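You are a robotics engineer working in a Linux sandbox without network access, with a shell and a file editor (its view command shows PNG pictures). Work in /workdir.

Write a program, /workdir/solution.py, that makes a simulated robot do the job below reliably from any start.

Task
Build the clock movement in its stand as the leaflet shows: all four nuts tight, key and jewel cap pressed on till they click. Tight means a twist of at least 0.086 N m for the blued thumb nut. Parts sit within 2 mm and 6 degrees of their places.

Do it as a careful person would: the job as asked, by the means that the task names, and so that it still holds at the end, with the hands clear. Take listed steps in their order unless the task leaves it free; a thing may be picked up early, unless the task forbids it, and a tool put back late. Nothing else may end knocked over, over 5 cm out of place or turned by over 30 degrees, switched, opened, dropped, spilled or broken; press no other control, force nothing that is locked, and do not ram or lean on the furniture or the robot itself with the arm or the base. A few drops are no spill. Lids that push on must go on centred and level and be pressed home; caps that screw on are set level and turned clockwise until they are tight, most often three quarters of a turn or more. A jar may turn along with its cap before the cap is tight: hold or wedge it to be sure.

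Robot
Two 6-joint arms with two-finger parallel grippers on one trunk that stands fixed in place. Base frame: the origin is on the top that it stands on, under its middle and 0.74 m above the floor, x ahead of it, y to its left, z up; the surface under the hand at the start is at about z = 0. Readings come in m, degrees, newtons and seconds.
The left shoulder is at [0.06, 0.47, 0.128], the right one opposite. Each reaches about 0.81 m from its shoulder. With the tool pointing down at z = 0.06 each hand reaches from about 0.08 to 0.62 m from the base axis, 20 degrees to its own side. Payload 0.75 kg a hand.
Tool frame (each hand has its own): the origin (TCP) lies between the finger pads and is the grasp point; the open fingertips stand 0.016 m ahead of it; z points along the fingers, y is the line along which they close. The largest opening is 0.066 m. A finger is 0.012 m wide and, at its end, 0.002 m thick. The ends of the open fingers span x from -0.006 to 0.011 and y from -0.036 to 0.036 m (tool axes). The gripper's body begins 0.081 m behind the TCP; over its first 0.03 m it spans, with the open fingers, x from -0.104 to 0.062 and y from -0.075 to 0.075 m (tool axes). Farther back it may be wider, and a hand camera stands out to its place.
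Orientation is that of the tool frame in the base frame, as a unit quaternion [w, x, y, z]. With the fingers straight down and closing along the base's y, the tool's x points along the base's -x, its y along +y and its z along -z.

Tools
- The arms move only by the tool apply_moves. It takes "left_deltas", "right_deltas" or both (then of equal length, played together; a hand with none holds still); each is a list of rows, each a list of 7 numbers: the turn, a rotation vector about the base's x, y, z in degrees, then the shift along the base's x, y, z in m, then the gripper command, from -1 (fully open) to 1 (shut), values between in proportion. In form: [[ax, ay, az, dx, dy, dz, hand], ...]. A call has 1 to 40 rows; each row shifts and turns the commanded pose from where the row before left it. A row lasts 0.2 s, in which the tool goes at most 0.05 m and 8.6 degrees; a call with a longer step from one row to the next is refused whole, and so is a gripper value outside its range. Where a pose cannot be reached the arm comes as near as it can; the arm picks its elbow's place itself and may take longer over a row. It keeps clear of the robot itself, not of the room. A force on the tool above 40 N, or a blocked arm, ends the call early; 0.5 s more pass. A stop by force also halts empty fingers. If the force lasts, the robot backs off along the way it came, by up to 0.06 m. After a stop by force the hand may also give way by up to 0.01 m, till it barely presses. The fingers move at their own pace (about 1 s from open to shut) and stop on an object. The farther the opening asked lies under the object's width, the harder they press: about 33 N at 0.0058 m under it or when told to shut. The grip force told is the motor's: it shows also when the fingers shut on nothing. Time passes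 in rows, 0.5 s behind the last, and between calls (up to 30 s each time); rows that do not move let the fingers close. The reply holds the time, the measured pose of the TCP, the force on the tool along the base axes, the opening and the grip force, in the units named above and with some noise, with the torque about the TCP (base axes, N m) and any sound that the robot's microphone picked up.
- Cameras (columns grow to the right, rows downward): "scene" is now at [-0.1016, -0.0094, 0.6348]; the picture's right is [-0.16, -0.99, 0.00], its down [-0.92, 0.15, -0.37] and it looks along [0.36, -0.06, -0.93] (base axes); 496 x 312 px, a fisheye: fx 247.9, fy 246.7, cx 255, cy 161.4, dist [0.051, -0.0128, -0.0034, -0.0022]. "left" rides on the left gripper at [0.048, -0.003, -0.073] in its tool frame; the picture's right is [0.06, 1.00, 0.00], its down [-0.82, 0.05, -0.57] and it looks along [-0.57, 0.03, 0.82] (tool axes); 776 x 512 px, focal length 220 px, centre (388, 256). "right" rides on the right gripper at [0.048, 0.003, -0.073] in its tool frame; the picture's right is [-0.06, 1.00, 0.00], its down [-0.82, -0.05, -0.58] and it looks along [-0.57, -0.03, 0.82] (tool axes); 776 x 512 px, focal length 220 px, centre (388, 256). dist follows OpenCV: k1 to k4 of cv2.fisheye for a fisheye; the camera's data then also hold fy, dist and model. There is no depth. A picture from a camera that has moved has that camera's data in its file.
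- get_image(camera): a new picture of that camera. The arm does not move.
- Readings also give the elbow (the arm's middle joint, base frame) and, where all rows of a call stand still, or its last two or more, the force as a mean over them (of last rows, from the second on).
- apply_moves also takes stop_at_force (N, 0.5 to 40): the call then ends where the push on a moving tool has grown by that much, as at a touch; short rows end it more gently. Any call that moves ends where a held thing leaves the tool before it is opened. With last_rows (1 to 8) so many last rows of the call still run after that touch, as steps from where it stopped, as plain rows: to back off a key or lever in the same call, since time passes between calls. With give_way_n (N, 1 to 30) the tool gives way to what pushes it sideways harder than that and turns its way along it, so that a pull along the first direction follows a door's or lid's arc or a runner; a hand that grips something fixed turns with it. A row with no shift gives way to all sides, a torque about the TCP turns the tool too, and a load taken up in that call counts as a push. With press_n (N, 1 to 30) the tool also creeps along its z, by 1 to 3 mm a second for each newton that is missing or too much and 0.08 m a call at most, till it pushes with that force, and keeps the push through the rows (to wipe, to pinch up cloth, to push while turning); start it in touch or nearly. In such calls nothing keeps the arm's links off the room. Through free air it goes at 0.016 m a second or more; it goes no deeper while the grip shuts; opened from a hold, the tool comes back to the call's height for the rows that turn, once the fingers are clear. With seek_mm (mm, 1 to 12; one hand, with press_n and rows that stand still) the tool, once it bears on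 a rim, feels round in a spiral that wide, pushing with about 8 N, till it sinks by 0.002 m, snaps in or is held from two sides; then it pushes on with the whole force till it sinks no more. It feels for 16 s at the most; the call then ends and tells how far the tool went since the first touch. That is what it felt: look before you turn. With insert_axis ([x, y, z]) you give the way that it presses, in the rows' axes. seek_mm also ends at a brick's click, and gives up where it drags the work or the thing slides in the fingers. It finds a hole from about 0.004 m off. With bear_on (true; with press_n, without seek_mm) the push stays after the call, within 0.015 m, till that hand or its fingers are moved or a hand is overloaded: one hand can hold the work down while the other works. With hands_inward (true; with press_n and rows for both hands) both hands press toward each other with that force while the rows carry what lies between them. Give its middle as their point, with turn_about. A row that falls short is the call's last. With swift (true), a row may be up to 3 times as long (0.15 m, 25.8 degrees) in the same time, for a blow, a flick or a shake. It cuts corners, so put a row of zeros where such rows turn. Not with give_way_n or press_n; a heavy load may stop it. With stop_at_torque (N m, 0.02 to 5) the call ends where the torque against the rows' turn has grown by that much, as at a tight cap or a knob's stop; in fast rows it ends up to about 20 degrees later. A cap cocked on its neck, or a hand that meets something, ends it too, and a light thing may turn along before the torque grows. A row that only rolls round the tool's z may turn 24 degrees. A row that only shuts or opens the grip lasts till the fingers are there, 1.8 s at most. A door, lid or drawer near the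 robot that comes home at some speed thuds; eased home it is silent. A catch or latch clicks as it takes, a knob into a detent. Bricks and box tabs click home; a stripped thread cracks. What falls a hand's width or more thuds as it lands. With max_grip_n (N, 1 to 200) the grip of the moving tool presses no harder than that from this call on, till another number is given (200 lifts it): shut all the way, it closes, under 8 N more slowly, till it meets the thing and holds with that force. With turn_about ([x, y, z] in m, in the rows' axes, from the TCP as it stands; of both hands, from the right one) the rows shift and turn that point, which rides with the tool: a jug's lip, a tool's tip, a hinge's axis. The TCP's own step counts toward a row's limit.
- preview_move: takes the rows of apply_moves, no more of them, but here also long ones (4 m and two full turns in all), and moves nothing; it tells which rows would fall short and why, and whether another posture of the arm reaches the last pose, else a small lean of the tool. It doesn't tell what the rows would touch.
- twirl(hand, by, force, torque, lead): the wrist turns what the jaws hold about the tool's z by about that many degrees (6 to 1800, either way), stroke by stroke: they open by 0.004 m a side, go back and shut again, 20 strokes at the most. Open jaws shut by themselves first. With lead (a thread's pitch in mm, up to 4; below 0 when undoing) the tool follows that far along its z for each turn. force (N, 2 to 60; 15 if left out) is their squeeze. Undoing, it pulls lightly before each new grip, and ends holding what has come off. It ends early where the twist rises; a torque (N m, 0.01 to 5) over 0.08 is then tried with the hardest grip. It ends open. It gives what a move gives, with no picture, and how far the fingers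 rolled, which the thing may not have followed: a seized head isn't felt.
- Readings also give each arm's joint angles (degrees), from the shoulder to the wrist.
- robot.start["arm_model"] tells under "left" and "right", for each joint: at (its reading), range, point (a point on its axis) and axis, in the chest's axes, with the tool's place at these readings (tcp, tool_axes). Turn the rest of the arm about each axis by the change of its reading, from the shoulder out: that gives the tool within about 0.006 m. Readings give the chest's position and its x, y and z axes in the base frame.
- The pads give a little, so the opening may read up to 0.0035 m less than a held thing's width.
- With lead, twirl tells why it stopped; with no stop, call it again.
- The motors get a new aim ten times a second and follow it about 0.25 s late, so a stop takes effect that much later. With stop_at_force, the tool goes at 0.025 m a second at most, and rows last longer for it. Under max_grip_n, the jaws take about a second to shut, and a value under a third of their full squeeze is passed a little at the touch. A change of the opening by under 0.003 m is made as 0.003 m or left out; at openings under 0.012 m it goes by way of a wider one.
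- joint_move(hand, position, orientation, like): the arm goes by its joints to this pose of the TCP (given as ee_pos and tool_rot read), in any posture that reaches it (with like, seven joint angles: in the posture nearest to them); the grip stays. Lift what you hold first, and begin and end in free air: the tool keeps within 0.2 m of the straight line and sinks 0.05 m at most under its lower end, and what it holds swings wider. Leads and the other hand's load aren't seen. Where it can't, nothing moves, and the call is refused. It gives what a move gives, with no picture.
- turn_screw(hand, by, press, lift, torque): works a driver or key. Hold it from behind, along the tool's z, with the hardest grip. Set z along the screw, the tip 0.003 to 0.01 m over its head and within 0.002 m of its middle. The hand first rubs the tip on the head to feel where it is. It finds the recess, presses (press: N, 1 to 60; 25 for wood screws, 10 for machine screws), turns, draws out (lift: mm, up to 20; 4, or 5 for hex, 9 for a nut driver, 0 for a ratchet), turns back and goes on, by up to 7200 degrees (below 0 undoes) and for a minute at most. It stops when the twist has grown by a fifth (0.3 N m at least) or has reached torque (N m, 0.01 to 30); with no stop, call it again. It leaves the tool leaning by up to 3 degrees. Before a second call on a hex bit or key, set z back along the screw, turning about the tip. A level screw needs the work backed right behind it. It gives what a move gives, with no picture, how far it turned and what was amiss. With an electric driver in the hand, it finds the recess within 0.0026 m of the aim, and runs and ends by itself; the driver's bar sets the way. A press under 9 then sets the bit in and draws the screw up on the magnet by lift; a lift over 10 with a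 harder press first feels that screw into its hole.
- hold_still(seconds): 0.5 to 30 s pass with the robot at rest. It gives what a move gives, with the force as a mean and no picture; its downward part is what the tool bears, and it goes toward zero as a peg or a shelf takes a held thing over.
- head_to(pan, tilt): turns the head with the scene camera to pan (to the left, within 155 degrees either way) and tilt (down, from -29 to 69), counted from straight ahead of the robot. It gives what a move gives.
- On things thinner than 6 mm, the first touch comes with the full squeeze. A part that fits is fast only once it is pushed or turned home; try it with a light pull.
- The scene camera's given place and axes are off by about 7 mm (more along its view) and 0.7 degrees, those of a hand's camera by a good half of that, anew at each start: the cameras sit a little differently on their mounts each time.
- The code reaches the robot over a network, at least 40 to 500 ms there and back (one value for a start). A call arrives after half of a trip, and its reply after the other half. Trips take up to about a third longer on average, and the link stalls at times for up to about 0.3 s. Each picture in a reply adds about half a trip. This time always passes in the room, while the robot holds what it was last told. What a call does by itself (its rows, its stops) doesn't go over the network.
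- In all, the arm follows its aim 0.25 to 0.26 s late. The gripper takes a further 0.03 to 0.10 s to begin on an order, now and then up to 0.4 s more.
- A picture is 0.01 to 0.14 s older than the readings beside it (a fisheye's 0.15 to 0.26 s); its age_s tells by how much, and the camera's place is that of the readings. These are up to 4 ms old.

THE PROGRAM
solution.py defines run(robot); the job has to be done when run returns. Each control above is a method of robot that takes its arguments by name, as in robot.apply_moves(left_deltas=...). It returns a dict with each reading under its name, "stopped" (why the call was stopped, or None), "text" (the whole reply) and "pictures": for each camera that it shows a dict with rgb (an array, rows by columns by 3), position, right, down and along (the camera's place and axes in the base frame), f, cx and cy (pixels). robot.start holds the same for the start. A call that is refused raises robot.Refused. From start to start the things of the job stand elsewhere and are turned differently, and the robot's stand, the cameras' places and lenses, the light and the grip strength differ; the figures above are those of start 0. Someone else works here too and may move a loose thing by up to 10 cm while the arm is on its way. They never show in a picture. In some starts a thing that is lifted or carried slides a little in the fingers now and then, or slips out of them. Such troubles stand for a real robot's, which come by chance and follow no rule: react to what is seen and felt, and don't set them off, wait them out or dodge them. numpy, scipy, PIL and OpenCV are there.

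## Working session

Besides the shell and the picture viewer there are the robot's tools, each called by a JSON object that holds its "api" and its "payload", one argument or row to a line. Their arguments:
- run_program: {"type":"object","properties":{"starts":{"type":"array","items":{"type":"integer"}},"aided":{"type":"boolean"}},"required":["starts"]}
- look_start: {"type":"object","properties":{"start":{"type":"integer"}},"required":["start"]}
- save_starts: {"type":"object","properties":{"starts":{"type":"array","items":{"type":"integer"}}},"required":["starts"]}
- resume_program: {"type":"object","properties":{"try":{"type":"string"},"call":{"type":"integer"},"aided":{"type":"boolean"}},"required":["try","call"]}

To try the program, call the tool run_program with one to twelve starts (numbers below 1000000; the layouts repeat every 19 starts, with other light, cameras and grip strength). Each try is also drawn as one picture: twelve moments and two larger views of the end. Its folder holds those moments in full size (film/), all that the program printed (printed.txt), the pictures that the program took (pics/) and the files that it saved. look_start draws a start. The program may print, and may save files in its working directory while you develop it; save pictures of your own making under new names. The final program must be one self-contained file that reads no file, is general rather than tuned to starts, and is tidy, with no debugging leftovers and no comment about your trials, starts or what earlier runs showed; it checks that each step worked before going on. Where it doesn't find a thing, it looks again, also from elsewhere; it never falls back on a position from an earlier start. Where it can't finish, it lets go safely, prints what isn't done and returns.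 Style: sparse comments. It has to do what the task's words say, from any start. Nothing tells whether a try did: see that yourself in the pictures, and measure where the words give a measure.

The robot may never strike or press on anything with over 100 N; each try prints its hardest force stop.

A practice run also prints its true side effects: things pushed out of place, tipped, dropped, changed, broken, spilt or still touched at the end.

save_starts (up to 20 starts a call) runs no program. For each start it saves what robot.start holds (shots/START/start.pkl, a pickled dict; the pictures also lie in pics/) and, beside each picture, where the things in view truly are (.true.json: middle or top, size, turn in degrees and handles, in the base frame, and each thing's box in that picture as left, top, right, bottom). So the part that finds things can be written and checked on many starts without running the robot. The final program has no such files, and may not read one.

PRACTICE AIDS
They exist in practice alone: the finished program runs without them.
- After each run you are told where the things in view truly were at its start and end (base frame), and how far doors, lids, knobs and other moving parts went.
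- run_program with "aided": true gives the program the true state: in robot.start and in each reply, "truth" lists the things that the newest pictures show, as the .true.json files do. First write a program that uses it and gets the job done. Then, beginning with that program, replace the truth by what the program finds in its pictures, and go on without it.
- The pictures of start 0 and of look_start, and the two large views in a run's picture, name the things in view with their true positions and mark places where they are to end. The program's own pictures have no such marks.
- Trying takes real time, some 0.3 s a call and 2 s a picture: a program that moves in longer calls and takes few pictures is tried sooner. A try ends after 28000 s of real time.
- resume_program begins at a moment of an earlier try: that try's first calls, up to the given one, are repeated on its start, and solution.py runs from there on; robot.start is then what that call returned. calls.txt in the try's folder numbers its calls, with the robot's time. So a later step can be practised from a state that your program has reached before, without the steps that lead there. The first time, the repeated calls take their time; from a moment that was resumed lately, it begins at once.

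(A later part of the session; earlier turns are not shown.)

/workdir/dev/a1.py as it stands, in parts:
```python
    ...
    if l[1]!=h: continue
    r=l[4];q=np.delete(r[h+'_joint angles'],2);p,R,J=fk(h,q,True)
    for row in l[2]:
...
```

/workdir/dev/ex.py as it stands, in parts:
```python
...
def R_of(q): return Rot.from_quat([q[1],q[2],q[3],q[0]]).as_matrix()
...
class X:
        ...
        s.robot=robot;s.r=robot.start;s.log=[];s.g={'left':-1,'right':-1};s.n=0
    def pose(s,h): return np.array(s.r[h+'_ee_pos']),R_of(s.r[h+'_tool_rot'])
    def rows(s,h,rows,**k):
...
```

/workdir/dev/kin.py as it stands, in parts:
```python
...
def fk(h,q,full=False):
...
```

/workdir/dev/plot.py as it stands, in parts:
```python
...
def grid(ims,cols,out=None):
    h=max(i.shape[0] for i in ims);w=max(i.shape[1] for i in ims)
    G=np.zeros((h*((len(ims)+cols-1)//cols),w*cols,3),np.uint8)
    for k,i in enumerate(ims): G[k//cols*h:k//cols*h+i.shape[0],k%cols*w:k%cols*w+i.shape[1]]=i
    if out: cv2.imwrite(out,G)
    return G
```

View /workdir/v/a.png

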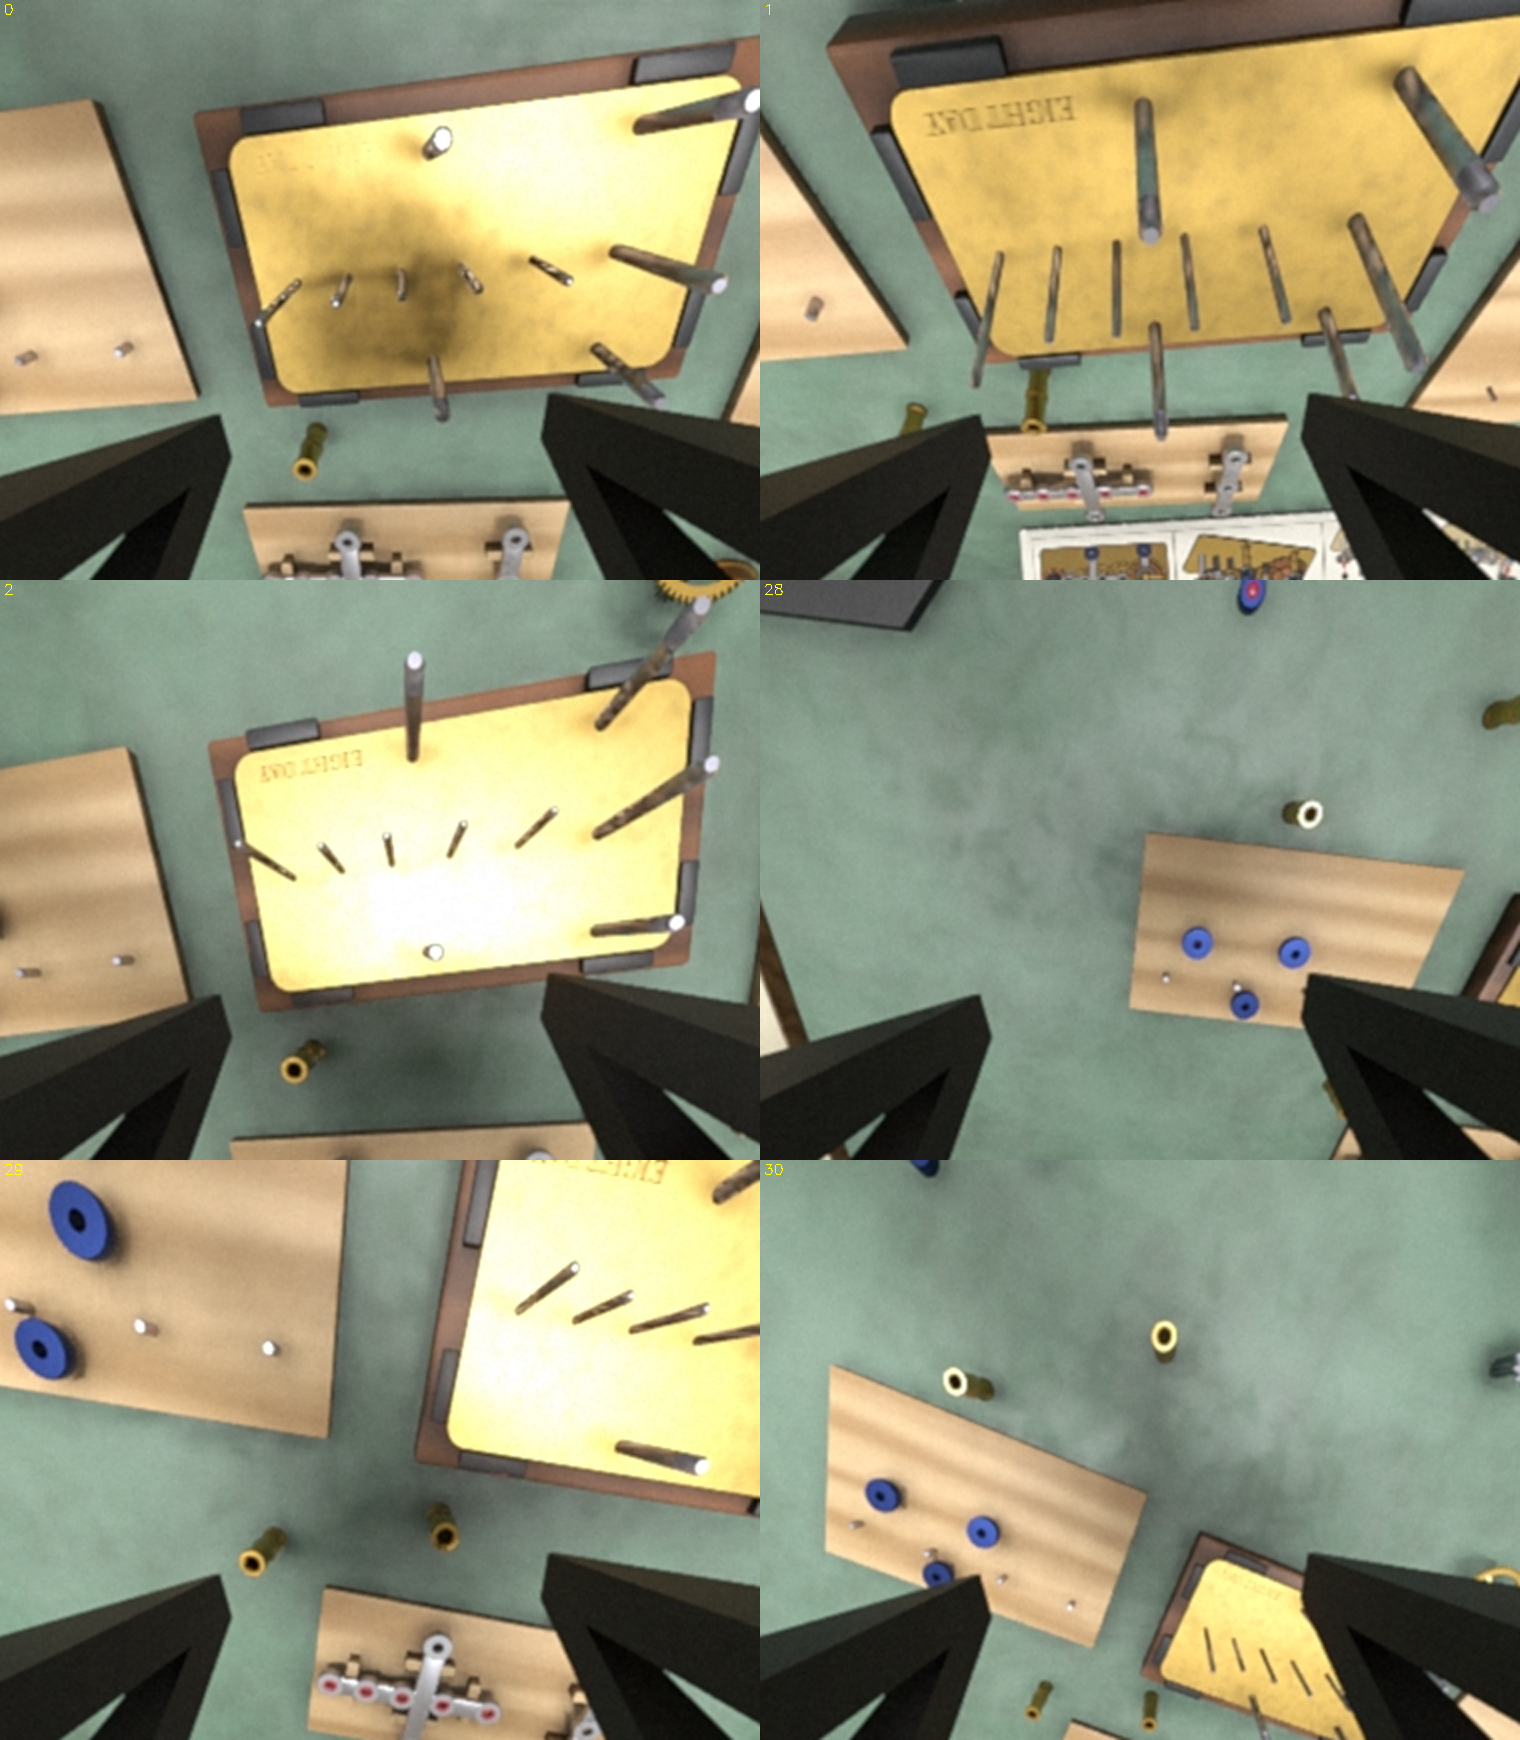

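```bash
cd /workdir; cat > dev/a4.py <<'E'
import sys;sys.path.insert(0,'/workdir/dev')
from ex import *;from plot import *
import cv2
from scipy.optimize import least_squares
st,log=pickle.load(open('runs/005_start0/log.pkl','rb'))
pics=[l for l in log if l[0]=='pic']
# hand-picked points (zoomed view) : bases then tips of arbor,p1..p5, studs near-arbor(-x,+x), mid(-x,+x)
def z(p,k): return [((x-760*(k%2)+.5)/2-.5+200,(y-580*(k//2)+.5)/2-.5) for x,y in p]
B={0:z([(616,251),(533,261),(463,266),(400,269),(349,277),(298,284),(642,124),(598,349),(429,150),(432,358)],0),
   1:z([(1356,220),(1263,229),(1186,236),(1116,243),(1057,249),(1000,255),(1406,78),(1325,313),(1143,104),(1155,326)],1),
   2:z([(600,833),(519,845),(451,854),(391,863),(342,870),(293,878),(602,722),(596,931),(413,756),(432,951)],2)}
Tp={0:z([(719,286),(569,281),(479,290),(402,298),(336,304),(259,324),(752,100),(659,402),(442,139),(443,417)],0),
   1:z([(1418,367),(1286,321),(1194,328),(1117,334),(1050,339),(976,384),(1488,204),(1353,402),(1150,236),(1160,436)],1),
   2:z([(712,764),(554,810),(463,824),(387,836),(322,846),(238,844),(702,605),(677,923),(414,660),(435,953)],2)}
SC={0:z([(194,113),(268,406),(679,378)],0),2:z([(208,743),(258,1011),(689,965),(715,653)],2)}
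def proj(c,X):
    Y=Rot.from_rotvec(c[:3]).inv().apply(X-c[3:]);return Y[:,:2]/Y[:,2:]*220.5+[387.5,255.5]
C0=[]
for i in range(3):
    p=pics[i][3];C0.append(np.r_[Rot.from_matrix(np.c_[p['right'],p['down'],p['along']]).as_rotvec(),p['position']*1000])
def pts(g):
    xy=np.array([[0,g[0]],[0,g[1]],[0,g[2]],[0,g[3]],[0,g[4]],[0,g[5]],[-g[6],g[0]],[g[6],g[0]],[-g[6],g[7]],[g[6],g[7]]])+[290,0]
    return np.c_[xy,np.full(10,24.)],np.c_[xy,[86,g[8],g[8],g[8],g[8],g[9],g[10],g[10],g[10],g[10]]]
def res(x):
    g=x[18:];b,t=pts(g);r=[]
    for i in range(3):
        c=x[6*i:6*i+6];r+=[(proj(c,b)-B[i]).ravel(),(proj(c,t)-Tp[i]).ravel(),(c-C0[i])*[1,1,1,.01,.01,.01]]
    S=np.array([[-1,-1],[1,-1],[1,1],[-1,1]])*g[11:13]+[290,0];S=np.c_[S,np.full(4,20.)]
    r+=[(proj(x[:6],S[:3])-SC[0]).ravel(),(proj(x[12:18],S)-SC[2]).ravel()]
    return np.concatenate(r)
s=least_squares(res,np.r_[np.ravel(C0),50,25,0,-20,-40,-58,33,-10,68,80,82,50,86])
print(s.x[18:].round(1),np.std(s.fun))
for i in range(3): print(s.x[6*i+3:6*i+6]-C0[i][3:],np.degrees((Rot.from_rotvec(s.x[6*i:6*i+3])*Rot.from_rotvec(C0[i][:3]).inv()).as_rotvec()))
E
python3 dev/a4.py
```

```text
[ 51.7  22.6  -2.6 -24.9 -44.4 -64.2  34.1 -13.9  65.6  80.4  76.1  50.1  88.6] 0.9048798462928661
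[ 4.1784  0.7469 -1.286 ] [-1.9257 -2.3889 -2.1616]
[2.3636 1.3917 3.0793] [ 0.7379 -3.833  -1.6237]
[ 4.8087  0.9153 -5.649 ] [-3.2616 -1.0572 -2.039 ]
```

```bash
cd /workdir; mkdir -p src; cat > src/a_geom.py <<'E'
import time

import cv2
import numpy as np
from scipy.optimize import least_squares
from scipy.spatial.transform import Rotation

UP = np.array([0.0, 0.0, 1.0])
DOWN = np.diag([-1.0, 1.0, -1.0])


def unit(v):
    v = np.asarray(v, float)
    return v / np.maximum(np.linalg.norm(v, axis=-1, keepdims=True), 1e-12)


def norm(v):
    return float(np.linalg.norm(v))


def wrap(angle, period=360.0):
    return (angle + period / 2) % period - period / 2


def turn(degrees):
    return cv2.Rodrigues(np.radians(np.asarray(degrees, float)))[0]


def turn_of(matrix):
    return Rotation.from_matrix(matrix[:3, :3]).as_rotvec(degrees=True)


def rot_x(a):
    c, s = np.cos(np.radians(a)), np.sin(np.radians(a))
    return np.array([[1, 0, 0], [0, c, -s], [0, s, c]])


def rot_y(a):
    c, s = np.cos(np.radians(a)), np.sin(np.radians(a))
    return np.array([[c, 0, s], [0, 1, 0], [-s, 0, c]])


def rot_z(a):
    c, s = np.cos(np.radians(a)), np.sin(np.radians(a))
    return np.array([[c, -s, 0], [s, c, 0], [0, 0, 1]])


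def pose(rotation=None, position=(0, 0, 0)):
    t = np.eye(4)
    if rotation is not None:
        t[:3, :3] = rotation
    t[:3, 3] = position
    return t


def inverse(t):
    return pose(t[:3, :3].T, -t[:3, :3].T @ t[:3, 3])


def apply(t, points):
    return np.asarray(points, float) @ t[:3, :3].T + t[:3, 3]


def nudged(t, step):
    """Turns a pose about its own origin by step[:3] (degrees) and shifts it by step[3:]."""
    return pose(turn(step[:3]) @ t[:3, :3], t[:3, 3] + step[3:])


def shifted(t, offset):
    return pose(t[:3, :3], t[:3, 3] + offset)


def gap(a, b):
    """The step that nudges pose b onto pose a."""
    return np.r_[turn_of(a[:3, :3] @ b[:3, :3].T), a[:3, 3] - b[:3, 3]]


def heading(v):
    return float(np.degrees(np.arctan2(v[1], v[0])))


def angle_between(a, b):
    return float(np.degrees(np.arccos(np.clip(unit(a) @ unit(b), -1, 1))))


def swing(a, b):
    """The smallest rotation that takes direction a to direction b."""
    return turn(unit(np.cross(a, b)) * angle_between(a, b))
E
cat > src/b_vision.py <<'E'
class Shape:
    """Edge samples and occluding solids of a rigid thing, in mm."""

    def __init__(self, spacing=1.2):
        self.spacing = spacing
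        self.rows = np.zeros((0, 13))
        self.solids = np.zeros((0, 7))

    def _add(self, points, tangent, outward, side=0, radius=0, sign=0, weight=1):
        n = len(points)
        columns = [points, np.broadcast_to(tangent, (n, 3)), np.broadcast_to(outward, (n, 3))]
        columns += [np.broadcast_to(v, (n,))[:, None] for v in (side, radius, sign, weight)]
        self.rows = np.vstack([self.rows, np.hstack(columns)])
        return self

    def ring(self, radius, z, at=(0, 0), arc=(0, 360), upright=False, **kind):
        n = max(3, int(np.radians(arc[1] - arc[0]) * max(radius, 2.5) / self.spacing + 0.37))
        a = np.radians(arc[0] + (arc[1] - arc[0]) * (np.arange(n) + 0.5) / n)
        out = np.c_[np.cos(a), np.sin(a), 0 * a]
        points, tangent = out * radius + [at[0], at[1], z], np.cross(UP, out)
        order = [0, 2, 1] if upright else [0, 1, 2]
        return self._add(points[:, order], tangent[:, order], out[:, order], **kind)

    def line(self, a, b, outward, **kind):
        a, b = np.array(a, float), np.array(b, float)
        n = max(1, int(norm(b - a) / self.spacing + 0.37))
        points = a + (b - a) * ((np.arange(n) + 0.5) / n)[:, None]
        return self._add(points, unit(b - a), np.array(outward, float), **kind)

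    def wall(self, radius, z0, z1, at=(0, 0), **kind):
        for side in (-1, 1):
            self.line((*at, z0), (*at, z1), UP, side=side, radius=radius, **kind)
        return self

    def solid(self, radius, z0, z1, at=(0, 0), bore=-1, upright=False):
        self.solids = np.vstack([self.solids, [*at, radius, bore, z0, z1, upright]])
        return self

    def joined(self, other, offset, edges=True):
        both = Shape(self.spacing)
        rows, solids = other.rows.copy(), other.solids.copy()
        rows[:, :3] += offset
        for s in solids:
            x, y, z = np.array(offset)[[0, 2, 1]] if s[6] else offset
            s[[0, 1, 4, 5]] += x, y, z, z
        both.rows = np.vstack([self.rows, rows]) if edges else self.rows
        both.solids = np.vstack([self.solids, solids])
        return both

    def hides(self, points, eye, margin=-0.08):
        hidden = np.zeros(len(points), bool)
        for upright, order in ((0, [0, 1, 2]), (1, [0, 2, 1])):
            s = self.solids[self.solids[:, 6] == upright]
            if not len(s):
                continue
            p = points[:, order]
            d = eye[order] - p
            dz = np.where(np.abs(d[:, 2:]) < 1e-6, 1e-6, d[:, 2:])
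            t0, t1 = (s[:, 4] - margin - p[:, 2:]) / dz, (s[:, 5] + margin - p[:, 2:]) / dz
            lo, hi = np.clip(np.minimum(t0, t1), 0, 1), np.clip(np.maximum(t0, t1), 0, 1)
            x, y = p[:, :1] - s[:, 0], p[:, 1:2] - s[:, 1]
            dx, dy = d[:, :1], d[:, 1:2]
            t = np.clip(-(x * dx + y * dy) / (dx * dx + dy * dy + 1e-9), lo, hi)
            near, first, last = (np.hypot(x + k * dx, y + k * dy) for k in (t, lo, hi))
            hidden |= ((hi > lo) & (near < s[:, 2] + margin) & (np.maximum(first, last) > s[:, 3] - margin)).any(1)
        return hidden

    def seen_from(self, eye):
        """Sample points and their outward directions, with silhouettes placed for this eye."""
        points, outward = self.rows[:, :3].copy(), self.rows[:, 6:9].copy()
        wall = self.rows[:, 9] != 0
        d = eye[:2] - points[wall, :2]
        radius = self.rows[wall, 10]
        spread = np.arccos(np.minimum(radius / np.maximum(np.hypot(*d.T), 1e-6), 1))
        a = np.arctan2(d[:, 1], d[:, 0]) + self.rows[wall, 9] * spread
        outward[wall] = np.c_[np.cos(a), np.sin(a), 0 * a]
        points[wall] += outward[wall] * radius[:, None]
        return points, outward


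def sample(image, uv):
    flat = uv.reshape(uv.shape[0], -1, 2).astype(np.float32)
    values = cv2.remap(image, flat, None, cv2.INTER_LINEAR, borderMode=cv2.BORDER_REPLICATE)
    return values.reshape(uv.shape[:-1] + image.shape[2:])


class View:
    """A hand camera's picture with its colour gradients."""

    def __init__(self, picture):
        self.rgb = picture["rgb"]
        self.f = picture["f"]
        self.centre = np.array([picture["cx"], picture["cy"]]) - 0.5
        self.size = np.array(self.rgb.shape[1::-1])
        axes = np.c_[picture["right"], picture["down"], picture["along"]]
        self.read = pose(Rotation.from_matrix(axes).as_matrix(), np.array(picture["position"]) * 1000)
        self.pose = self.read
        self.blocked = np.zeros(self.rgb.shape[:2], np.uint8)
        mix = np.float32([[0.35, 0.45, 0.2], [0.8, -0.8, 0], [0.35, 0.35, -0.7]])
        self.colour = cv2.GaussianBlur(self.rgb.astype(np.float32) @ mix.T, (0, 0), 0.6)
        self.dx = cv2.Scharr(self.colour, -1, 1, 0, scale=1 / 32)
        self.dy = cv2.Scharr(self.colour, -1, 0, 1, scale=1 / 32)
        self.level = cv2.blur(self.colour[..., 0], (7, 7))

    def pixels(self, in_camera):
        return in_camera[..., :2] / np.maximum(in_camera[..., 2:], 1.0) * self.f + self.centre

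    def project(self, points):
        return self.pixels(apply(inverse(self.pose), points))

    def rays(self, uv):
        flat = (np.asarray(uv, float) - self.centre) / self.f
        return np.concatenate([flat, np.ones_like(flat[..., :1])], -1) @ self.pose[:3, :3].T

    def on_level(self, uv, z):
        ray = self.rays(uv)
        return self.pose[:3, 3] + ray * ((z - self.pose[2, 3]) / np.minimum(ray[..., 2:], -1e-3))

    def clear(self, uv):
        inside = np.all((uv > 2) & (uv < self.size - 3), -1)
        at = np.clip(uv + 0.5, 0, self.size - 1).astype(int)
        return inside & (self.blocked[at[..., 1], at[..., 0]] == 0)

    def outline(self, shape, where, eye=None):
        """The visible edge samples: index, point in the camera's frame, pixel and outward pixel normal."""
        to_camera = inverse(self.pose if eye is None else eye) @ where
        origin = inverse(to_camera)[:3, 3]
        points, outward = shape.seen_from(origin)
        seen = apply(to_camera, points)
        uv = self.pixels(seen)
        along = self.pixels(apply(to_camera, points + 0.1 * shape.rows[:, 3:6])) - uv
        away = self.pixels(apply(to_camera, points + 0.1 * outward)) - uv
        normal = unit(along[:, ::-1] * [1, -1])
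        normal *= np.where((normal * away).sum(1) < 0, -1, 1)[:, None]
        length = np.linalg.norm(along, axis=1) * 10 * seen[:, 2] / self.f
        keep = np.flatnonzero(self.clear(uv) & (seen[:, 2] > 15) & (length > 0.15))
        keep = keep[~shape.hides(points[keep], origin)]
        weight = shape.rows[keep, 12] * np.minimum(length[keep], 1)
        return keep, seen[keep], uv[keep], normal[keep], weight

    def strength(self, uv, normal, sign, spread=(-1.0, 0.0, 1.0)):
        """How clearly an edge with this normal runs through each pixel, from 0 to 1, and its raw slope."""
        tangent = normal[..., ::-1] * [1, -1]
        gx = sum(sample(self.dx, uv + k * tangent) for k in spread) / len(spread)
        gy = sum(sample(self.dy, uv + k * tangent) for k in spread) / len(spread)
        across = gx * normal[..., :1] + gy * normal[..., 1:]
        slope = np.linalg.norm(across, axis=-1)
        askew = np.linalg.norm(gx * tangent[..., :1] + gy * tangent[..., 1:], axis=-1)
        net = np.maximum(slope - askew, 0) * np.where(sign * across[..., 0] > 0, 0.15, 1)
        half = 1.5 + 0.035 * sample(self.level, uv)
        return net ** 2 / (net ** 2 + half ** 2), slope

    def nearest_edges(self, uv, normal, sign, reach):
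        steps = np.arange(-np.ceil(reach) - 1, np.ceil(reach) + 1.1, 0.5)
        line = uv[:, None] + steps[:, None] * normal[:, None]
        clarity, slope = self.strength(line, normal[:, None], sign[:, None])
        left, mid, right = slope[:, :-4], slope[:, 2:-2], slope[:, 4:]
        peak = (mid >= slope[:, 1:-3]) & (mid > slope[:, 3:-1]) & self.clear(line[:, 2:-2])
        offset = steps[2:-2] + np.clip(0.5 * (left - right) / np.minimum(left - 2 * mid + right, -1e-3), -0.5, 0.5)
        merit = peak * clarity[:, 2:-2] * mid ** 0.5 * np.exp(-(offset / reach) ** 2 * 1.5)
        at = np.arange(len(uv)), merit.argmax(1)
        return offset[at], (peak * clarity[:, 2:-2])[at]


class Fit:
    def __init__(self, where, info, score, seen):
        self.pose, self.info, self.score, self.seen = where, info, score, seen


def fit(shape, views, where, prior=None, centre=None, reaches=(5, 3.5, 2.5, 2, 1.5, 1.5)):
    """Moves a shape's pose onto the edges in the views; prior is an information matrix about centre."""
    centre = where if centre is None else centre
    prior = np.eye(6) * 1e-4 if prior is None else prior
    info, score, seen = prior, 0.0, 0.0
    for reach in reaches:
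        slopes, offsets, weights, counts = [], [], [], []
        for view in views:
            keep, points, uv, normal, weight = view.outline(shape, where)
            if not len(keep):
                continue
            offset, clarity = view.nearest_edges(uv, normal, shape.rows[keep, 11], reach)
            depth = points[:, 2:]
            pull = np.c_[normal, -(normal * points[:, :2]).sum(1, keepdims=True) / depth] * view.f / depth
            pull = pull @ view.pose[:3, :3].T
            arm = apply(view.pose, points) - where[:3, 3]
            slopes.append(np.c_[np.radians(np.cross(arm, pull)), pull])
            offsets.append(offset)
            weights.append(weight * clarity)
            counts.append(weight)
        if not slopes:
            return Fit(where, prior, 0.0, 0.0)
        slopes, offsets, weights, counts = map(np.concatenate, (slopes, offsets, weights, counts))
        drift, step, scale = gap(where, centre), np.zeros(6), 0.35 * reach
        for _ in range(4):
            w = weights / (1 + ((offsets - slopes @ step) / scale) ** 2) / (scale + 0.3) ** 2
            info = slopes.T @ (slopes * w[:, None]) + prior
            step = np.linalg.solve(info, slopes.T @ (w * offsets) - prior @ drift)
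        where = nudged(where, step)
        seen = counts.sum() / shape.rows[:, 12].sum()
        score = (weights * np.exp(-((offsets - slopes @ step) / 1.0) ** 2)).sum() / counts.sum()
    return Fit(where, info, score, seen)


def spread(turns, shifts, axes=np.eye(3)):
    """The information matrix of independent errors (degrees, mm) along the given axes."""
    info = np.zeros((6, 6))
    info[:3, :3] = axes @ np.diag(1 / (np.ones(3) * turns) ** 2) @ axes.T
    info[3:, 3:] = axes @ np.diag(1 / (np.ones(3) * shifts) ** 2) @ axes.T
    return info
E
cat > dev/load.py <<'E'
import glob,sys,pickle
sys.path.insert(0,'/workdir/dev')
_src=''.join(open(f).read()+'\n\n' for f in sorted(glob.glob('/workdir/src/*.py')))
open('/tmp/_all.py','w').write(_src)
exec(compile(_src,'/tmp/_all.py','exec'))
from plot import plot,grid
np.set_printoptions(precision=2,suppress=True,linewidth=200)
def draw(view,items,scale=3,box=None,label='',reach=2,size=None):
    """items: list of (shape,pose)"""
    outs=[view.outline(s,w) for s,w in items]
    if box is None:
        uv=np.vstack([o[2] for o in outs])
        if len(uv)==0: uv=np.array([[388,200.]])
        lo=uv.min(0)-10;hi=uv.max(0)+10
        if size: c=(lo+hi)/2;r=(hi-lo).max()/2;lo,hi=c-r,c+r
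        box=(*lo,*hi)
    x0,y0,x1,y1=[int(v) for v in box]
    if size: scale=size/max(x1-x0,y1-y0)
    M=np.array([[scale,0,-(x0-.5)*scale-.5],[0,scale,-(y0-.5)*scale-.5]],float)
    im=cv2.warpAffine(view.rgb[...,::-1].copy(),M,(int((x1-x0)*scale),int((y1-y0)*scale)),flags=cv2.INTER_CUBIC)
    for (s,w),(keep,_,uv,n,wt) in zip(items,outs):
        if not len(keep): continue
        off,cl=view.nearest_edges(uv,n,s.rows[keep,11],reach)
        for p,o,c in zip(uv,off,cl):
            q=(M[:,:2]@p+M[:,2])
            cv2.circle(im,(int(q[0]*16),int(q[1]*16)),16,(0,255,0) if abs(o)<.8 and c>.4 else (255,0,255),-1,cv2.LINE_AA,4)
    cv2.putText(im,label,(3,14),0,0.5,(0,0,0),3);cv2.putText(im,label,(3,14),0,0.5,(0,255,255));return im
def calibrate(build,g,views,poses,free,rounds=4,prior=None,lens=False,reach=2.0,verbose=True,sig=2.0):
    g=dict(g);g0=dict(g);poses=list(poses)
    for it in range(rounds):
        S=build(g);V=[build({**g,k:g[k]+1e-4}) for k in free];n=len(free)+2*lens
        H=np.eye(n)/sig**2;b=np.zeros(n);b[:len(free)]=[(g0[k]-g[k])/sig**2 for k in free];sc=[]
        if lens:H[-2,-2]=H[-1,-1]=1e-3
        for i,v in enumerate(views):
            pr=prior(i) if prior else (None,None)
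            F=fit(S,[v],poses[i],pr[0],pr[1],reaches=(reach+.5,reach,1.5));poses[i]=w=F.pose;sc.append(F.score)
            keep,pts,uv,nm,wt=v.outline(S,w);off,cl=v.nearest_edges(uv,nm,S.rows[keep,11],reach)
            tc=inverse(v.pose)@w;eye=inverse(tc)[:3,3]
            Jg=[((v.pixels(apply(tc,s.seen_from(eye)[0][keep]))-uv)*nm).sum(1)/1e-4 for s in V]
            if lens: d=(uv-v.centre);Jg+=[(d*nm).sum(1)/v.f,(d*nm).sum(1)*(d**2).sum(1)/v.f**2/100]
            P=S.seen_from(eye)[0][keep]
            Jp=[((v.project(apply(nudged(w,e*1e-4),P))-uv)*nm).sum(1)/1e-4 for e in np.eye(6)]
            Jg=np.array(Jg).T;Jp=np.array(Jp).T;W=wt*cl/(1+(off/(.35*reach))**2)
            A=Jp.T@(Jp*W[:,None])+(pr[0] if pr[0] is not None else np.eye(6)*1e-4);B=Jp.T@(Jg*W[:,None]);K=np.linalg.solve(A,B)
            gp=Jp.T@(W*off)-(pr[0]@gap(w,pr[1]) if pr[0] is not None else 0)
            H+=Jg.T@(Jg*W[:,None])-B.T@K;b+=Jg.T@(W*off)-K.T@gp
        d=np.linalg.solve(H,b)
        for k,e in zip(free,d): g[k]+=e
    sd=np.sqrt(np.diag(np.linalg.inv(H)))
    if verbose: print(' '.join(f'{k}={g[k]:.2f}({s:.2f})' for k,s in zip(free,sd)),'lens' if lens else '',d[len(free):],'score',np.round(sc,2))
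    return g,poses
E
cat > dev/c1.py <<'E'
import sys;sys.path.insert(0,'/workdir/dev')
from load import *
st,log=pickle.load(open('runs/005_start0/log.pkl','rb'))
pics=[l for l in log if l[0]=='pic']
def build(g):
    s=Shape(2.0);a,b,r=g['a'],g['b'],g['r']
    for k in (-1,1):
        s.line((-a+r,k*b,0),(a-r,k*b,0),(0,k,0),sign=1);s.line((k*a,-b+r,0),(k*a,b-r,0),(k,0,0),sign=1)
        s.line((-80,k*g['sb'],g['sz']),(80,k*g['sb'],g['sz']),(0,k,0),weight=.5);s.line((k*g['sa'],-44,g['sz']),(k*g['sa'],44,g['sz']),(k,0,0),weight=.5)
    for (i,j),a0 in zip(((1,1),(-1,1),(-1,-1),(1,-1)),(0,90,180,270)): s.ring(r,0,(i*(a-r),j*(b-r)),(a0,a0+90),sign=1)
    P=[((g['x0'],0),g['r0'],g['h0'],g['t0'])]+[((g[f'x{i}'],0),g['r1'],g['h1'] if i<5 else g['h5'],g['t1']) for i in range(1,6)]
    P+=[((g[x],k*g['ys']),g['rs'],g['hs'],g['ts']) for x in('xa','xb') for k in(-1,1)]
    for k,(at,r,h,t) in enumerate(P):
        s.wall(r,1,38,at,sign=-1).solid(r,0,h-1.5,at).solid(t,0,h,at).ring(r,0,at,sign=-1).ring(t,h,at,sign=1,weight=2)
        if k>5: s.wall(g['rt'],45,49,at)
    return s
g=dict(a=78,b=42,r=8,sa=88,sb=50,sz=-4,x0=-51.7,x1=-22.6,x2=2.6,x3=24.9,x4=44.4,x5=64.2,ys=33.5,xa=-51.7,xb=13.9,h0=62,h1=42,h5=56,hs=53,r0=2.2,r1=1.2,rs=2.,rt=2.4,t0=1.4,t1=.7,ts=1.5)
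W=pose(rot_z(-90),(290,0,24));S=build(g)
def dark(v):
    m=(cv2.blur(v.rgb.max(2),(5,5))<55).astype(np.uint8);m[:185]=0;v.blocked=cv2.dilate(cv2.morphologyEx(m,cv2.MORPH_OPEN,np.ones((9,9))),np.ones((7,7)))
views=[];poses=[];idx=[]
O=Shape(2.0);O.rows=S.rows[(S.rows[:,11]==1)&(S.rows[:,2]==0)]
for i,l in enumerate(pics[:57]):
    v=View(l[3]);dark(v);best=None
    pv=[np.zeros(3)]+[np.array([x,y,0]) for x in(-3,3) for y in(-3,3)]
    for d in pv:
        c=v.read;w=c@pose(turn(c[:3,:3].T@d))@inverse(c)@W
        F=fit(O,[v],w,spread(3,30),reaches=(25,18,12,8,5,3,2))
        F=fit(S,[v],F.pose,spread(5,30),reaches=(4,3,2,2))
        if best is None or F.score>best.score: best=F
    print(i,round(best.score,2),round(best.seen,2),end='; ')
    if best.score>.45 and best.seen>.45: views.append(v);poses.append(best.pose);idx.append(i)
print()
g,poses=calibrate(build,g,views,poses,[k for k in g if k not in('a',)],rounds=6)
g,poses=calibrate(build,g,views,poses,[k for k in g if k not in('a',)],rounds=1,lens=True,reach=1.5)
S=build(g)
grid([draw(views[k],[(S,poses[k])],size=760,label=str(idx[k])) for k in (1,6,10,25)],2,'v/a.png')
pickle.dump((idx,poses,g),open('dev/c1.pkl','wb'))
E
time python3 dev/c1.py
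```

```text
0 0.57 0.68; 1 0.47 0.75; 2 0.59 0.7; 3 0.6 0.67; 4 0.63 0.63; 5 0.58 0.72; 6 0.66 0.66; 7 0.65 0.66; 8 0.59 0.74; 9 0.68 0.66; 10 0.64 0.6; 11 0.58 0.68; 12 0.7 0.65; 13 0.61 0.6; 14 0.58 0.69; 15 0.68 0.65; 16 0.56 0.68; 17 0.46 0.75; 18 0.56 0.7; 19 0.62 0.66; 20 0.56 0.51; 21 0.51 0.6; 22 0.61 0.58; 23 0.63 0.63; 24 0.67 0.37; 25 0.05 0.09; 26 0.62 0.73; 27 0.53 0.77; 28 0.28 0.57; 29 0.58 0.68; 30 0.61 0.47; 31 0.68 0.68; 32 0.58 0.32; 33 0.56 0.62; 34 0.63 0.64; 35 0.5 0.75; 36 0.54 0.71; 37 0.59 0.6; 38 0.71 0.52; 39 0.6 0.62; 40 0.55 0.64; 41 0.64 0.66; 42 0.5 0.74; 43 0.69 0.65; 44 0.67 0.65; 45 0.89 0.11; 46 0.69 0.83; 47 0.75 0.34; 48 0.65 0.85; 49 0.0 0.0; 50 0.71 0.64; 51 0.73 0.6; 52 0.64 0.23; 53 0.69 0.52; 54 0.63 0.29; 55 0.71 0.77; 56 0.65 0.58; 
b=41.92(0.01) r=8.22(0.09) sa=87.75(0.03) sb=49.84(0.02) sz=-4.94(0.06) x0=-50.19(0.05) x1=-21.99(0.04) x2=2.66(0.04) x3=24.31(0.04) x4=43.45(0.04) x5=62.50(0.04) ys=33.09(0.02) xa=-50.24(0.04) xb=13.48(0.04) h0=61.90(0.09) h1=43.10(0.08) h5=57.72(0.12) hs=53.07(0.06) r0=2.30(0.02) r1=1.33(0.01) rs=2.29(0.01) rt=2.42(0.04) t0=1.45(0.03) t1=0.69(0.02) ts=1.60(0.02)  [] score [0.75 0.71 0.78 0.73 0.75 0.71 0.76 0.75 0.67 0.76 0.74 0.69 0.77 0.74 0.67 0.77 0.74 0.71 0.74 0.75 0.73 0.7  0.77 0.76 0.74 0.67 0.73 0.66 0.78 0.68 0.78 0.72 0.73 0.68 0.82 0.72 0.7  0.78 0.74
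 0.8  0.82 0.8  0.74 0.81 0.8  0.77 0.8  0.76]
b=41.92(0.01) r=8.22(0.09) sa=87.75(0.04) sb=49.84(0.02) sz=-4.96(0.06) x0=-50.19(0.05) x1=-21.99(0.05) x2=2.66(0.05) x3=24.31(0.05) x4=43.45(0.04) x5=62.50(0.04) ys=33.09(0.02) xa=-50.23(0.04) xb=13.48(0.04) h0=61.87(0.10) h1=43.10(0.08) h5=57.73(0.13) hs=53.05(0.07) r0=2.30(0.02) r1=1.33(0.01) rs=2.29(0.01) rt=2.42(0.04) t0=1.45(0.03) t1=0.70(0.03) ts=1.60(0.02) lens [-0.22 -0.03] score [0.75 0.71 0.78 0.73 0.75 0.71 0.76 0.75 0.67 0.77 0.75 0.69 0.77 0.74 0.67 0.77 0.74 0.71 0.74 0.75 0.73 0.7  0.77 0.76 0.74 0.67 0.73 0.66 0.78 0.68 0.78 0.72 0.73 0.68 0.82 0.72 0.7  0.78 0.74
 0.8  0.82 0.8  0.74 0.81 0.8  0.77 0.8  0.76]
real	0m23.030s
user	0m21.124s
sys	0m1.140s
```

View /workdir/v/a.png

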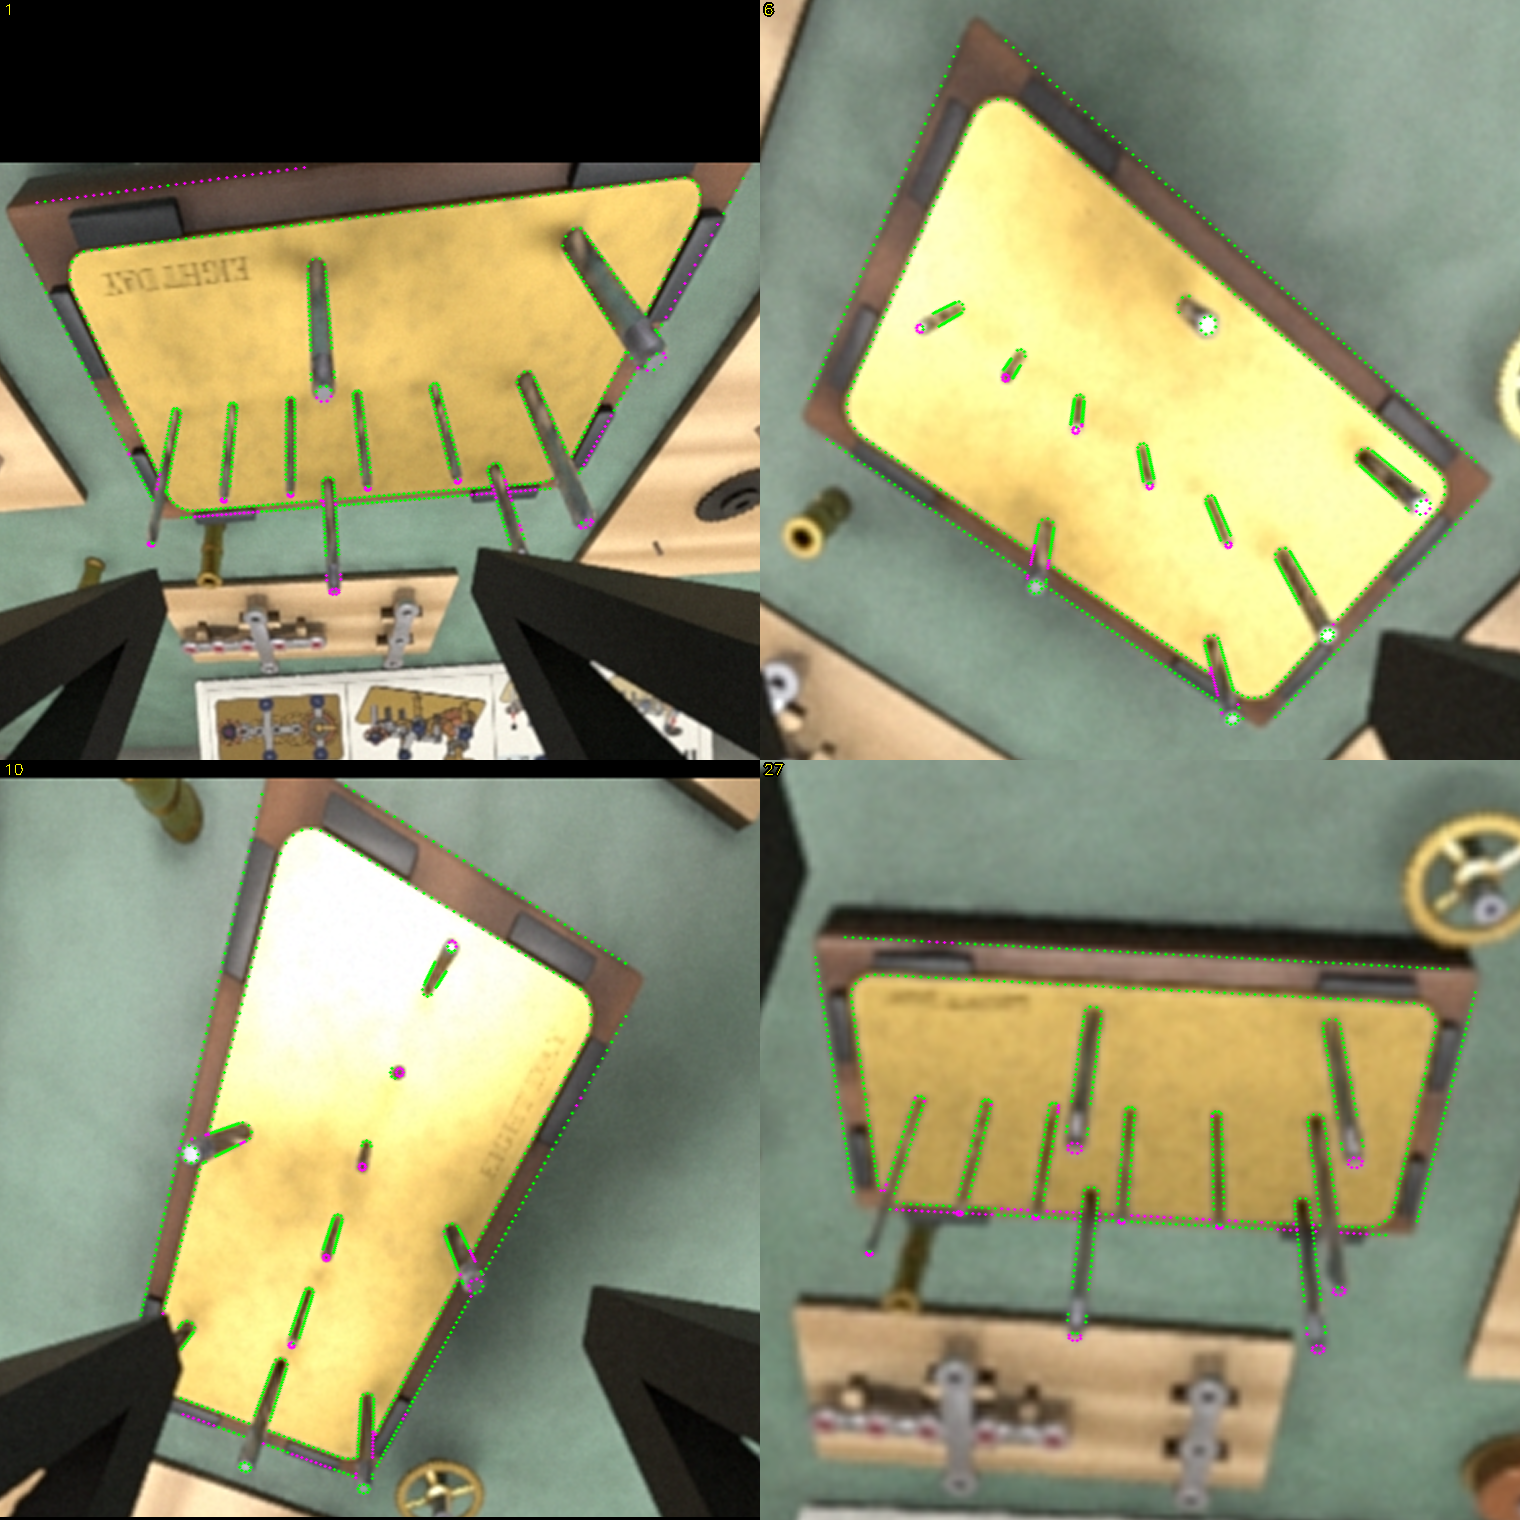

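```bash
cd /workdir; cat > dev/c2.py <<'E'
import sys;sys.path.insert(0,'/workdir/dev')
from load import *
import kin
from ex import R_of
st,log=pickle.load(open('runs/005_start0/log.pkl','rb'))
pics=[l for l in log if l[0]=='pic']
idx,poses,g=pickle.load(open('dev/c1.pkl','rb'))
W=pose(rot_z(-90),(290,0,24))
for h in ('right','left'):
    D=[]
    for i,w in zip(idx,poses):
        l=pics[i]
        if l[1]!=h: continue
        v=View(l[3]);true=W@inverse(w)@v.read;r=l[4]
        tool=pose(R_of(r[h+'_tool_rot']),np.array(r[h+'_ee_pos'])*1000)
        q=np.delete(r[h+'_joint angles'],2);M=inverse(tool)@v.read
        D.append((q,v.read,true,M,tool,norm(true[:3,3]-W[:3,3])))
    M=pose(Rotation.from_matrix([d[3][:3,:3] for d in D]).mean().as_matrix(),np.mean([d[3][:3,3] for d in D],0));print(M.round(4).tolist(),np.std([gap(d[3],M) for d in D],0))
    print('FK-tool',np.mean([gap(pose(kin.fk(h,d[0])[1],kin.fk(h,d[0])[0]*1000),d[4]) for d in D],0),np.std([gap(pose(kin.fk(h,d[0])[1],kin.fk(h,d[0])[0]*1000),d[4]) for d in D],0))
    for d in D[::3]: print(d[0],gap(d[2]@inverse(M),d[4]),round(d[5]))
    def model(x,d,use):
        q,read=d[:2];p,R,J=kin.fk(h,q,True)
        tau=np.array([0,J[2,1]-0.2*0,J[2,2],J[2,3],J[2,4],0]) 
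        pw=p-0.2*R[:,2];c=p-0.11*R[:,2]
        # lever of a weight at the hand and at the wrist
        lev=lambda pt:(J[:3]+np.cross(J[3:].T,pt-p).T)[2]
        dq=x[0:6]+('c' in use)*x[6:12]*lev(c)/0.3+('b' in use)*x[24:30]*np.tanh(lev(c)/0.01)
        p2,R2=kin.fk(h,q+dq);E=pose(R2,p2*1000)@inverse(pose(R,p*1000))
        return pose(turn(x[12:15]),x[15:18])@E@read@pose(turn(x[18:21]),x[21:24])
    for use in ('','c','cb'):
        def res(x): return np.r_[np.concatenate([gap(model(x,d,use),d[2])*[3,3,3,1,1,1]*(150/d[5])**2 for d in D]),x[:12]/6,x[12:15]/[.1,.1,1],x[15:18]/[2,2,.5],x[18:21]/2,x[21:24]/10,x[24:]/2]
        s=least_squares(res,np.zeros(30),loss='soft_l1');x=s.x
        e=np.array([gap(model(x,d,use),d[2]) for d in D if d[5]<200])
        print(h,repr(use),'rms',e.std(0),'\n  off',x[:6],'comp',x[6:12],'bl',x[24:],'\n  base',x[12:18],'mount',x[18:24])
E
python3 dev/c2.py
```

```text
[[-0.0598, -0.8164, -0.5744, 47.1947], [0.9982, -0.0484, -0.035, 3.5732], [0.0008, -0.5754, 0.8178, -73.3344], [0.0, 0.0, 0.0, 1.0]] [0.0847 0.1708 0.0836 0.6253 0.8425 0.6558]
FK-tool [-0.0124  0.0326  0.0582  0.0985  0.3018 -0.5708] [0.0778 0.0439 0.0766 0.2817 0.2013 0.2925]
[61.  31.2 62.6  0.  86.9 60.7] [-2.0551 -2.1551 -2.2373  8.066  -2.0339 -2.3917] 183
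[ 62.3  33.8  46.8   0.4 100.7  61.5] [-2.0787 -2.3007 -2.9275  7.3518 -3.8271 -2.4173] 242
[ 63.   32.2  46.2  -0.3 100.5  22.8] [-1.7575 -1.9995 -2.9462  7.9678  1.2357 -1.9062] 262
[ 63.2  32.1  46.4   0.5 100.2 -16.7] [-1.9288 -2.2051 -3.0485  6.3783  4.5604 -2.3981] 264
[ 64.2  30.9  48.3   0.6  99.5 -56.6] [-2.0168 -2.2954 -2.9394  2.812   5.3439 -3.0288] 264
[ 63.5  32.4  45.9  -0.2 100.4   3.3] [-1.7291 -2.0227 -2.9578  7.6493  3.0026 -2.2644] 263
[ 51.9  47.8  35.9  16.5 107.3  56.8] [-3.4485 -1.607  -2.122   4.174  -3.0983 -7.4571] 186
[ 73.9  35.6  58.1 -23.   94.7 113.1] [-0.0667 -3.4526 -2.3601  6.2089 -4.1012  5.2507] 178
[ 57.2 -19.5 116.6   4.9  83.9  68.4] [-2.3313 -1.7038 -1.7857  9.9632 -6.3708 -3.1666] 370
[62.3 11.6 79.8  4.7 95.7 36.5] [-2.2576 -2.4209 -2.0353  9.4239 -2.1188 -4.4536] 297
right '' rms [0.0672 0.0881 0.0645 0.2919 0.1898 0.3973] 
  off [ 0.849   0.3755 -0.849  -2.7813  1.1135  2.9354] comp [ 0.  0.  0.  0. -0. -0.] bl [0. 0. 0. 0. 0. 0.] 
  base [ 0.037   0.0714  0.1242  0.0108  0.2926 -0.0263] mount [ 0.0626 -0.2875  0.1923 -0.9463  2.9184  6.7509]
right 'c' rms [0.055  0.0826 0.0637 0.2989 0.1994 0.4028] 
  off [ 0.8397  0.2825 -0.9561 -2.786   1.1093  2.9317] comp [ 0.     -0.0446 -0.1455 -0.127   0.634  -0.    ] bl [0. 0. 0. 0. 0. 0.] 
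  base [ 0.0374  0.0681  0.13    0.0017  0.3877 -0.0289] mount [ 0.0674 -0.2782  0.2005 -0.9252  2.9163  6.7344]
right 'cb' rms [0.0572 0.0845 0.0667 0.2901 0.1752 0.4058] 
  off [ 0.8368  0.2418 -0.922  -2.7869  1.1021  2.9371] comp [-0.     -0.0519 -0.2208 -0.2102 -0.2069  0.    ] bl [ 0.     -0.0268  0.1014  0.0073  0.0872  0.    ] 
  base [ 0.0367  0.0662  0.1287 -0.0015  0.41   -0.029 ] mount [ 0.0667 -0.267   0.1976 -0.9139  2.9267  6.727 ]
[[0.0603, -0.8162, -0.5747, 47.707], [0.9982, 0.0501, 0.0337, -3.1595], [0.0013, -0.5757, 0.8177, -73.2988], [0.0, 0.0, 0.0, 1.0]] [0.1023 0.1853 0.1543 0.5361 0.4043 0.4799]
FK-tool [-0.0178  0.0291 -0.0493  0.0752 -0.4037 -0.5161] [0.0636 0.0751 0.0619 0.2059 0.2045 0.3881]
[63.5 44.1 41.   0.  95.1 63.4] [1.1833 2.1997 2.521  2.9717 7.1899 1.7815] 184
[ 61.7  19.7  85.2  11.2  52.  -23.2] [1.0567 2.9892 1.988  2.9884 7.5159 0.0246] 173
[67.8 19.8 85.7 -6.1 50.5 10.1] [ 0.8979  2.5906  2.8164  4.6659  9.2879 -1.9214] 169
[ 63.8  39.7  45.3  -1.8  94.4 104.3] [0.691  2.4523 2.5308 2.0847 6.3954 0.9983] 202
[40.8 12.  78.   1.1 91.4 17.8] [0.2398 2.7512 2.2303 0.0452 6.4103 0.3228] 342
[60.1 11.8 77.4  9.1 94.4 64.5] [1.1193 2.5001 2.1849 1.3785 6.6889 2.4019] 306
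left '' rms [0.0538 0.1018 0.039  0.2642 0.183  0.1301] 
  off [-1.2999 -0.1354  0.2031  1.4537  1.8367  1.5989] comp [ 0. -0.  0.  0. -0. -0.] bl [0. 0. 0. 0. 0. 0.] 
  base [-0.0328  0.0222 -0.6073  0.426   1.2426 -0.0295] mount [ 0.1957  0.103  -0.2187 -0.12    0.0614 -1.5419]
left 'c' rms [0.0577 0.0874 0.0412 0.2676 0.1882 0.1264] 
  off [-1.295  -0.0214  0.3427  1.4446  1.8278  1.5933] comp [0.     0.0536 0.1379 0.3617 0.4438 0.    ] bl [0. 0. 0. 0. 0. 0.] 
  base [-0.0321  0.0223 -0.5952  0.4227  1.2532 -0.0325] mount [ 0.2195  0.0975 -0.224  -0.1209  0.1565 -1.7138]
left 'cb' rms [0.0483 0.0879 0.0437 0.2669 0.1843 0.1291] 
  off [-1.2979 -0.0342  0.249   1.4443  1.8444  1.5983] comp [ 0.      0.0457  0.0602  0.7491 -0.3736  0.    ] bl [-0.      0.0038 -0.0276 -0.0419  0.1229  0.    ] 
  base [-0.0307  0.0208 -0.5941  0.4199  1.2257 -0.0307] mount [ 0.2182  0.0827 -0.2234 -0.1359  0.1851 -1.7312]
```

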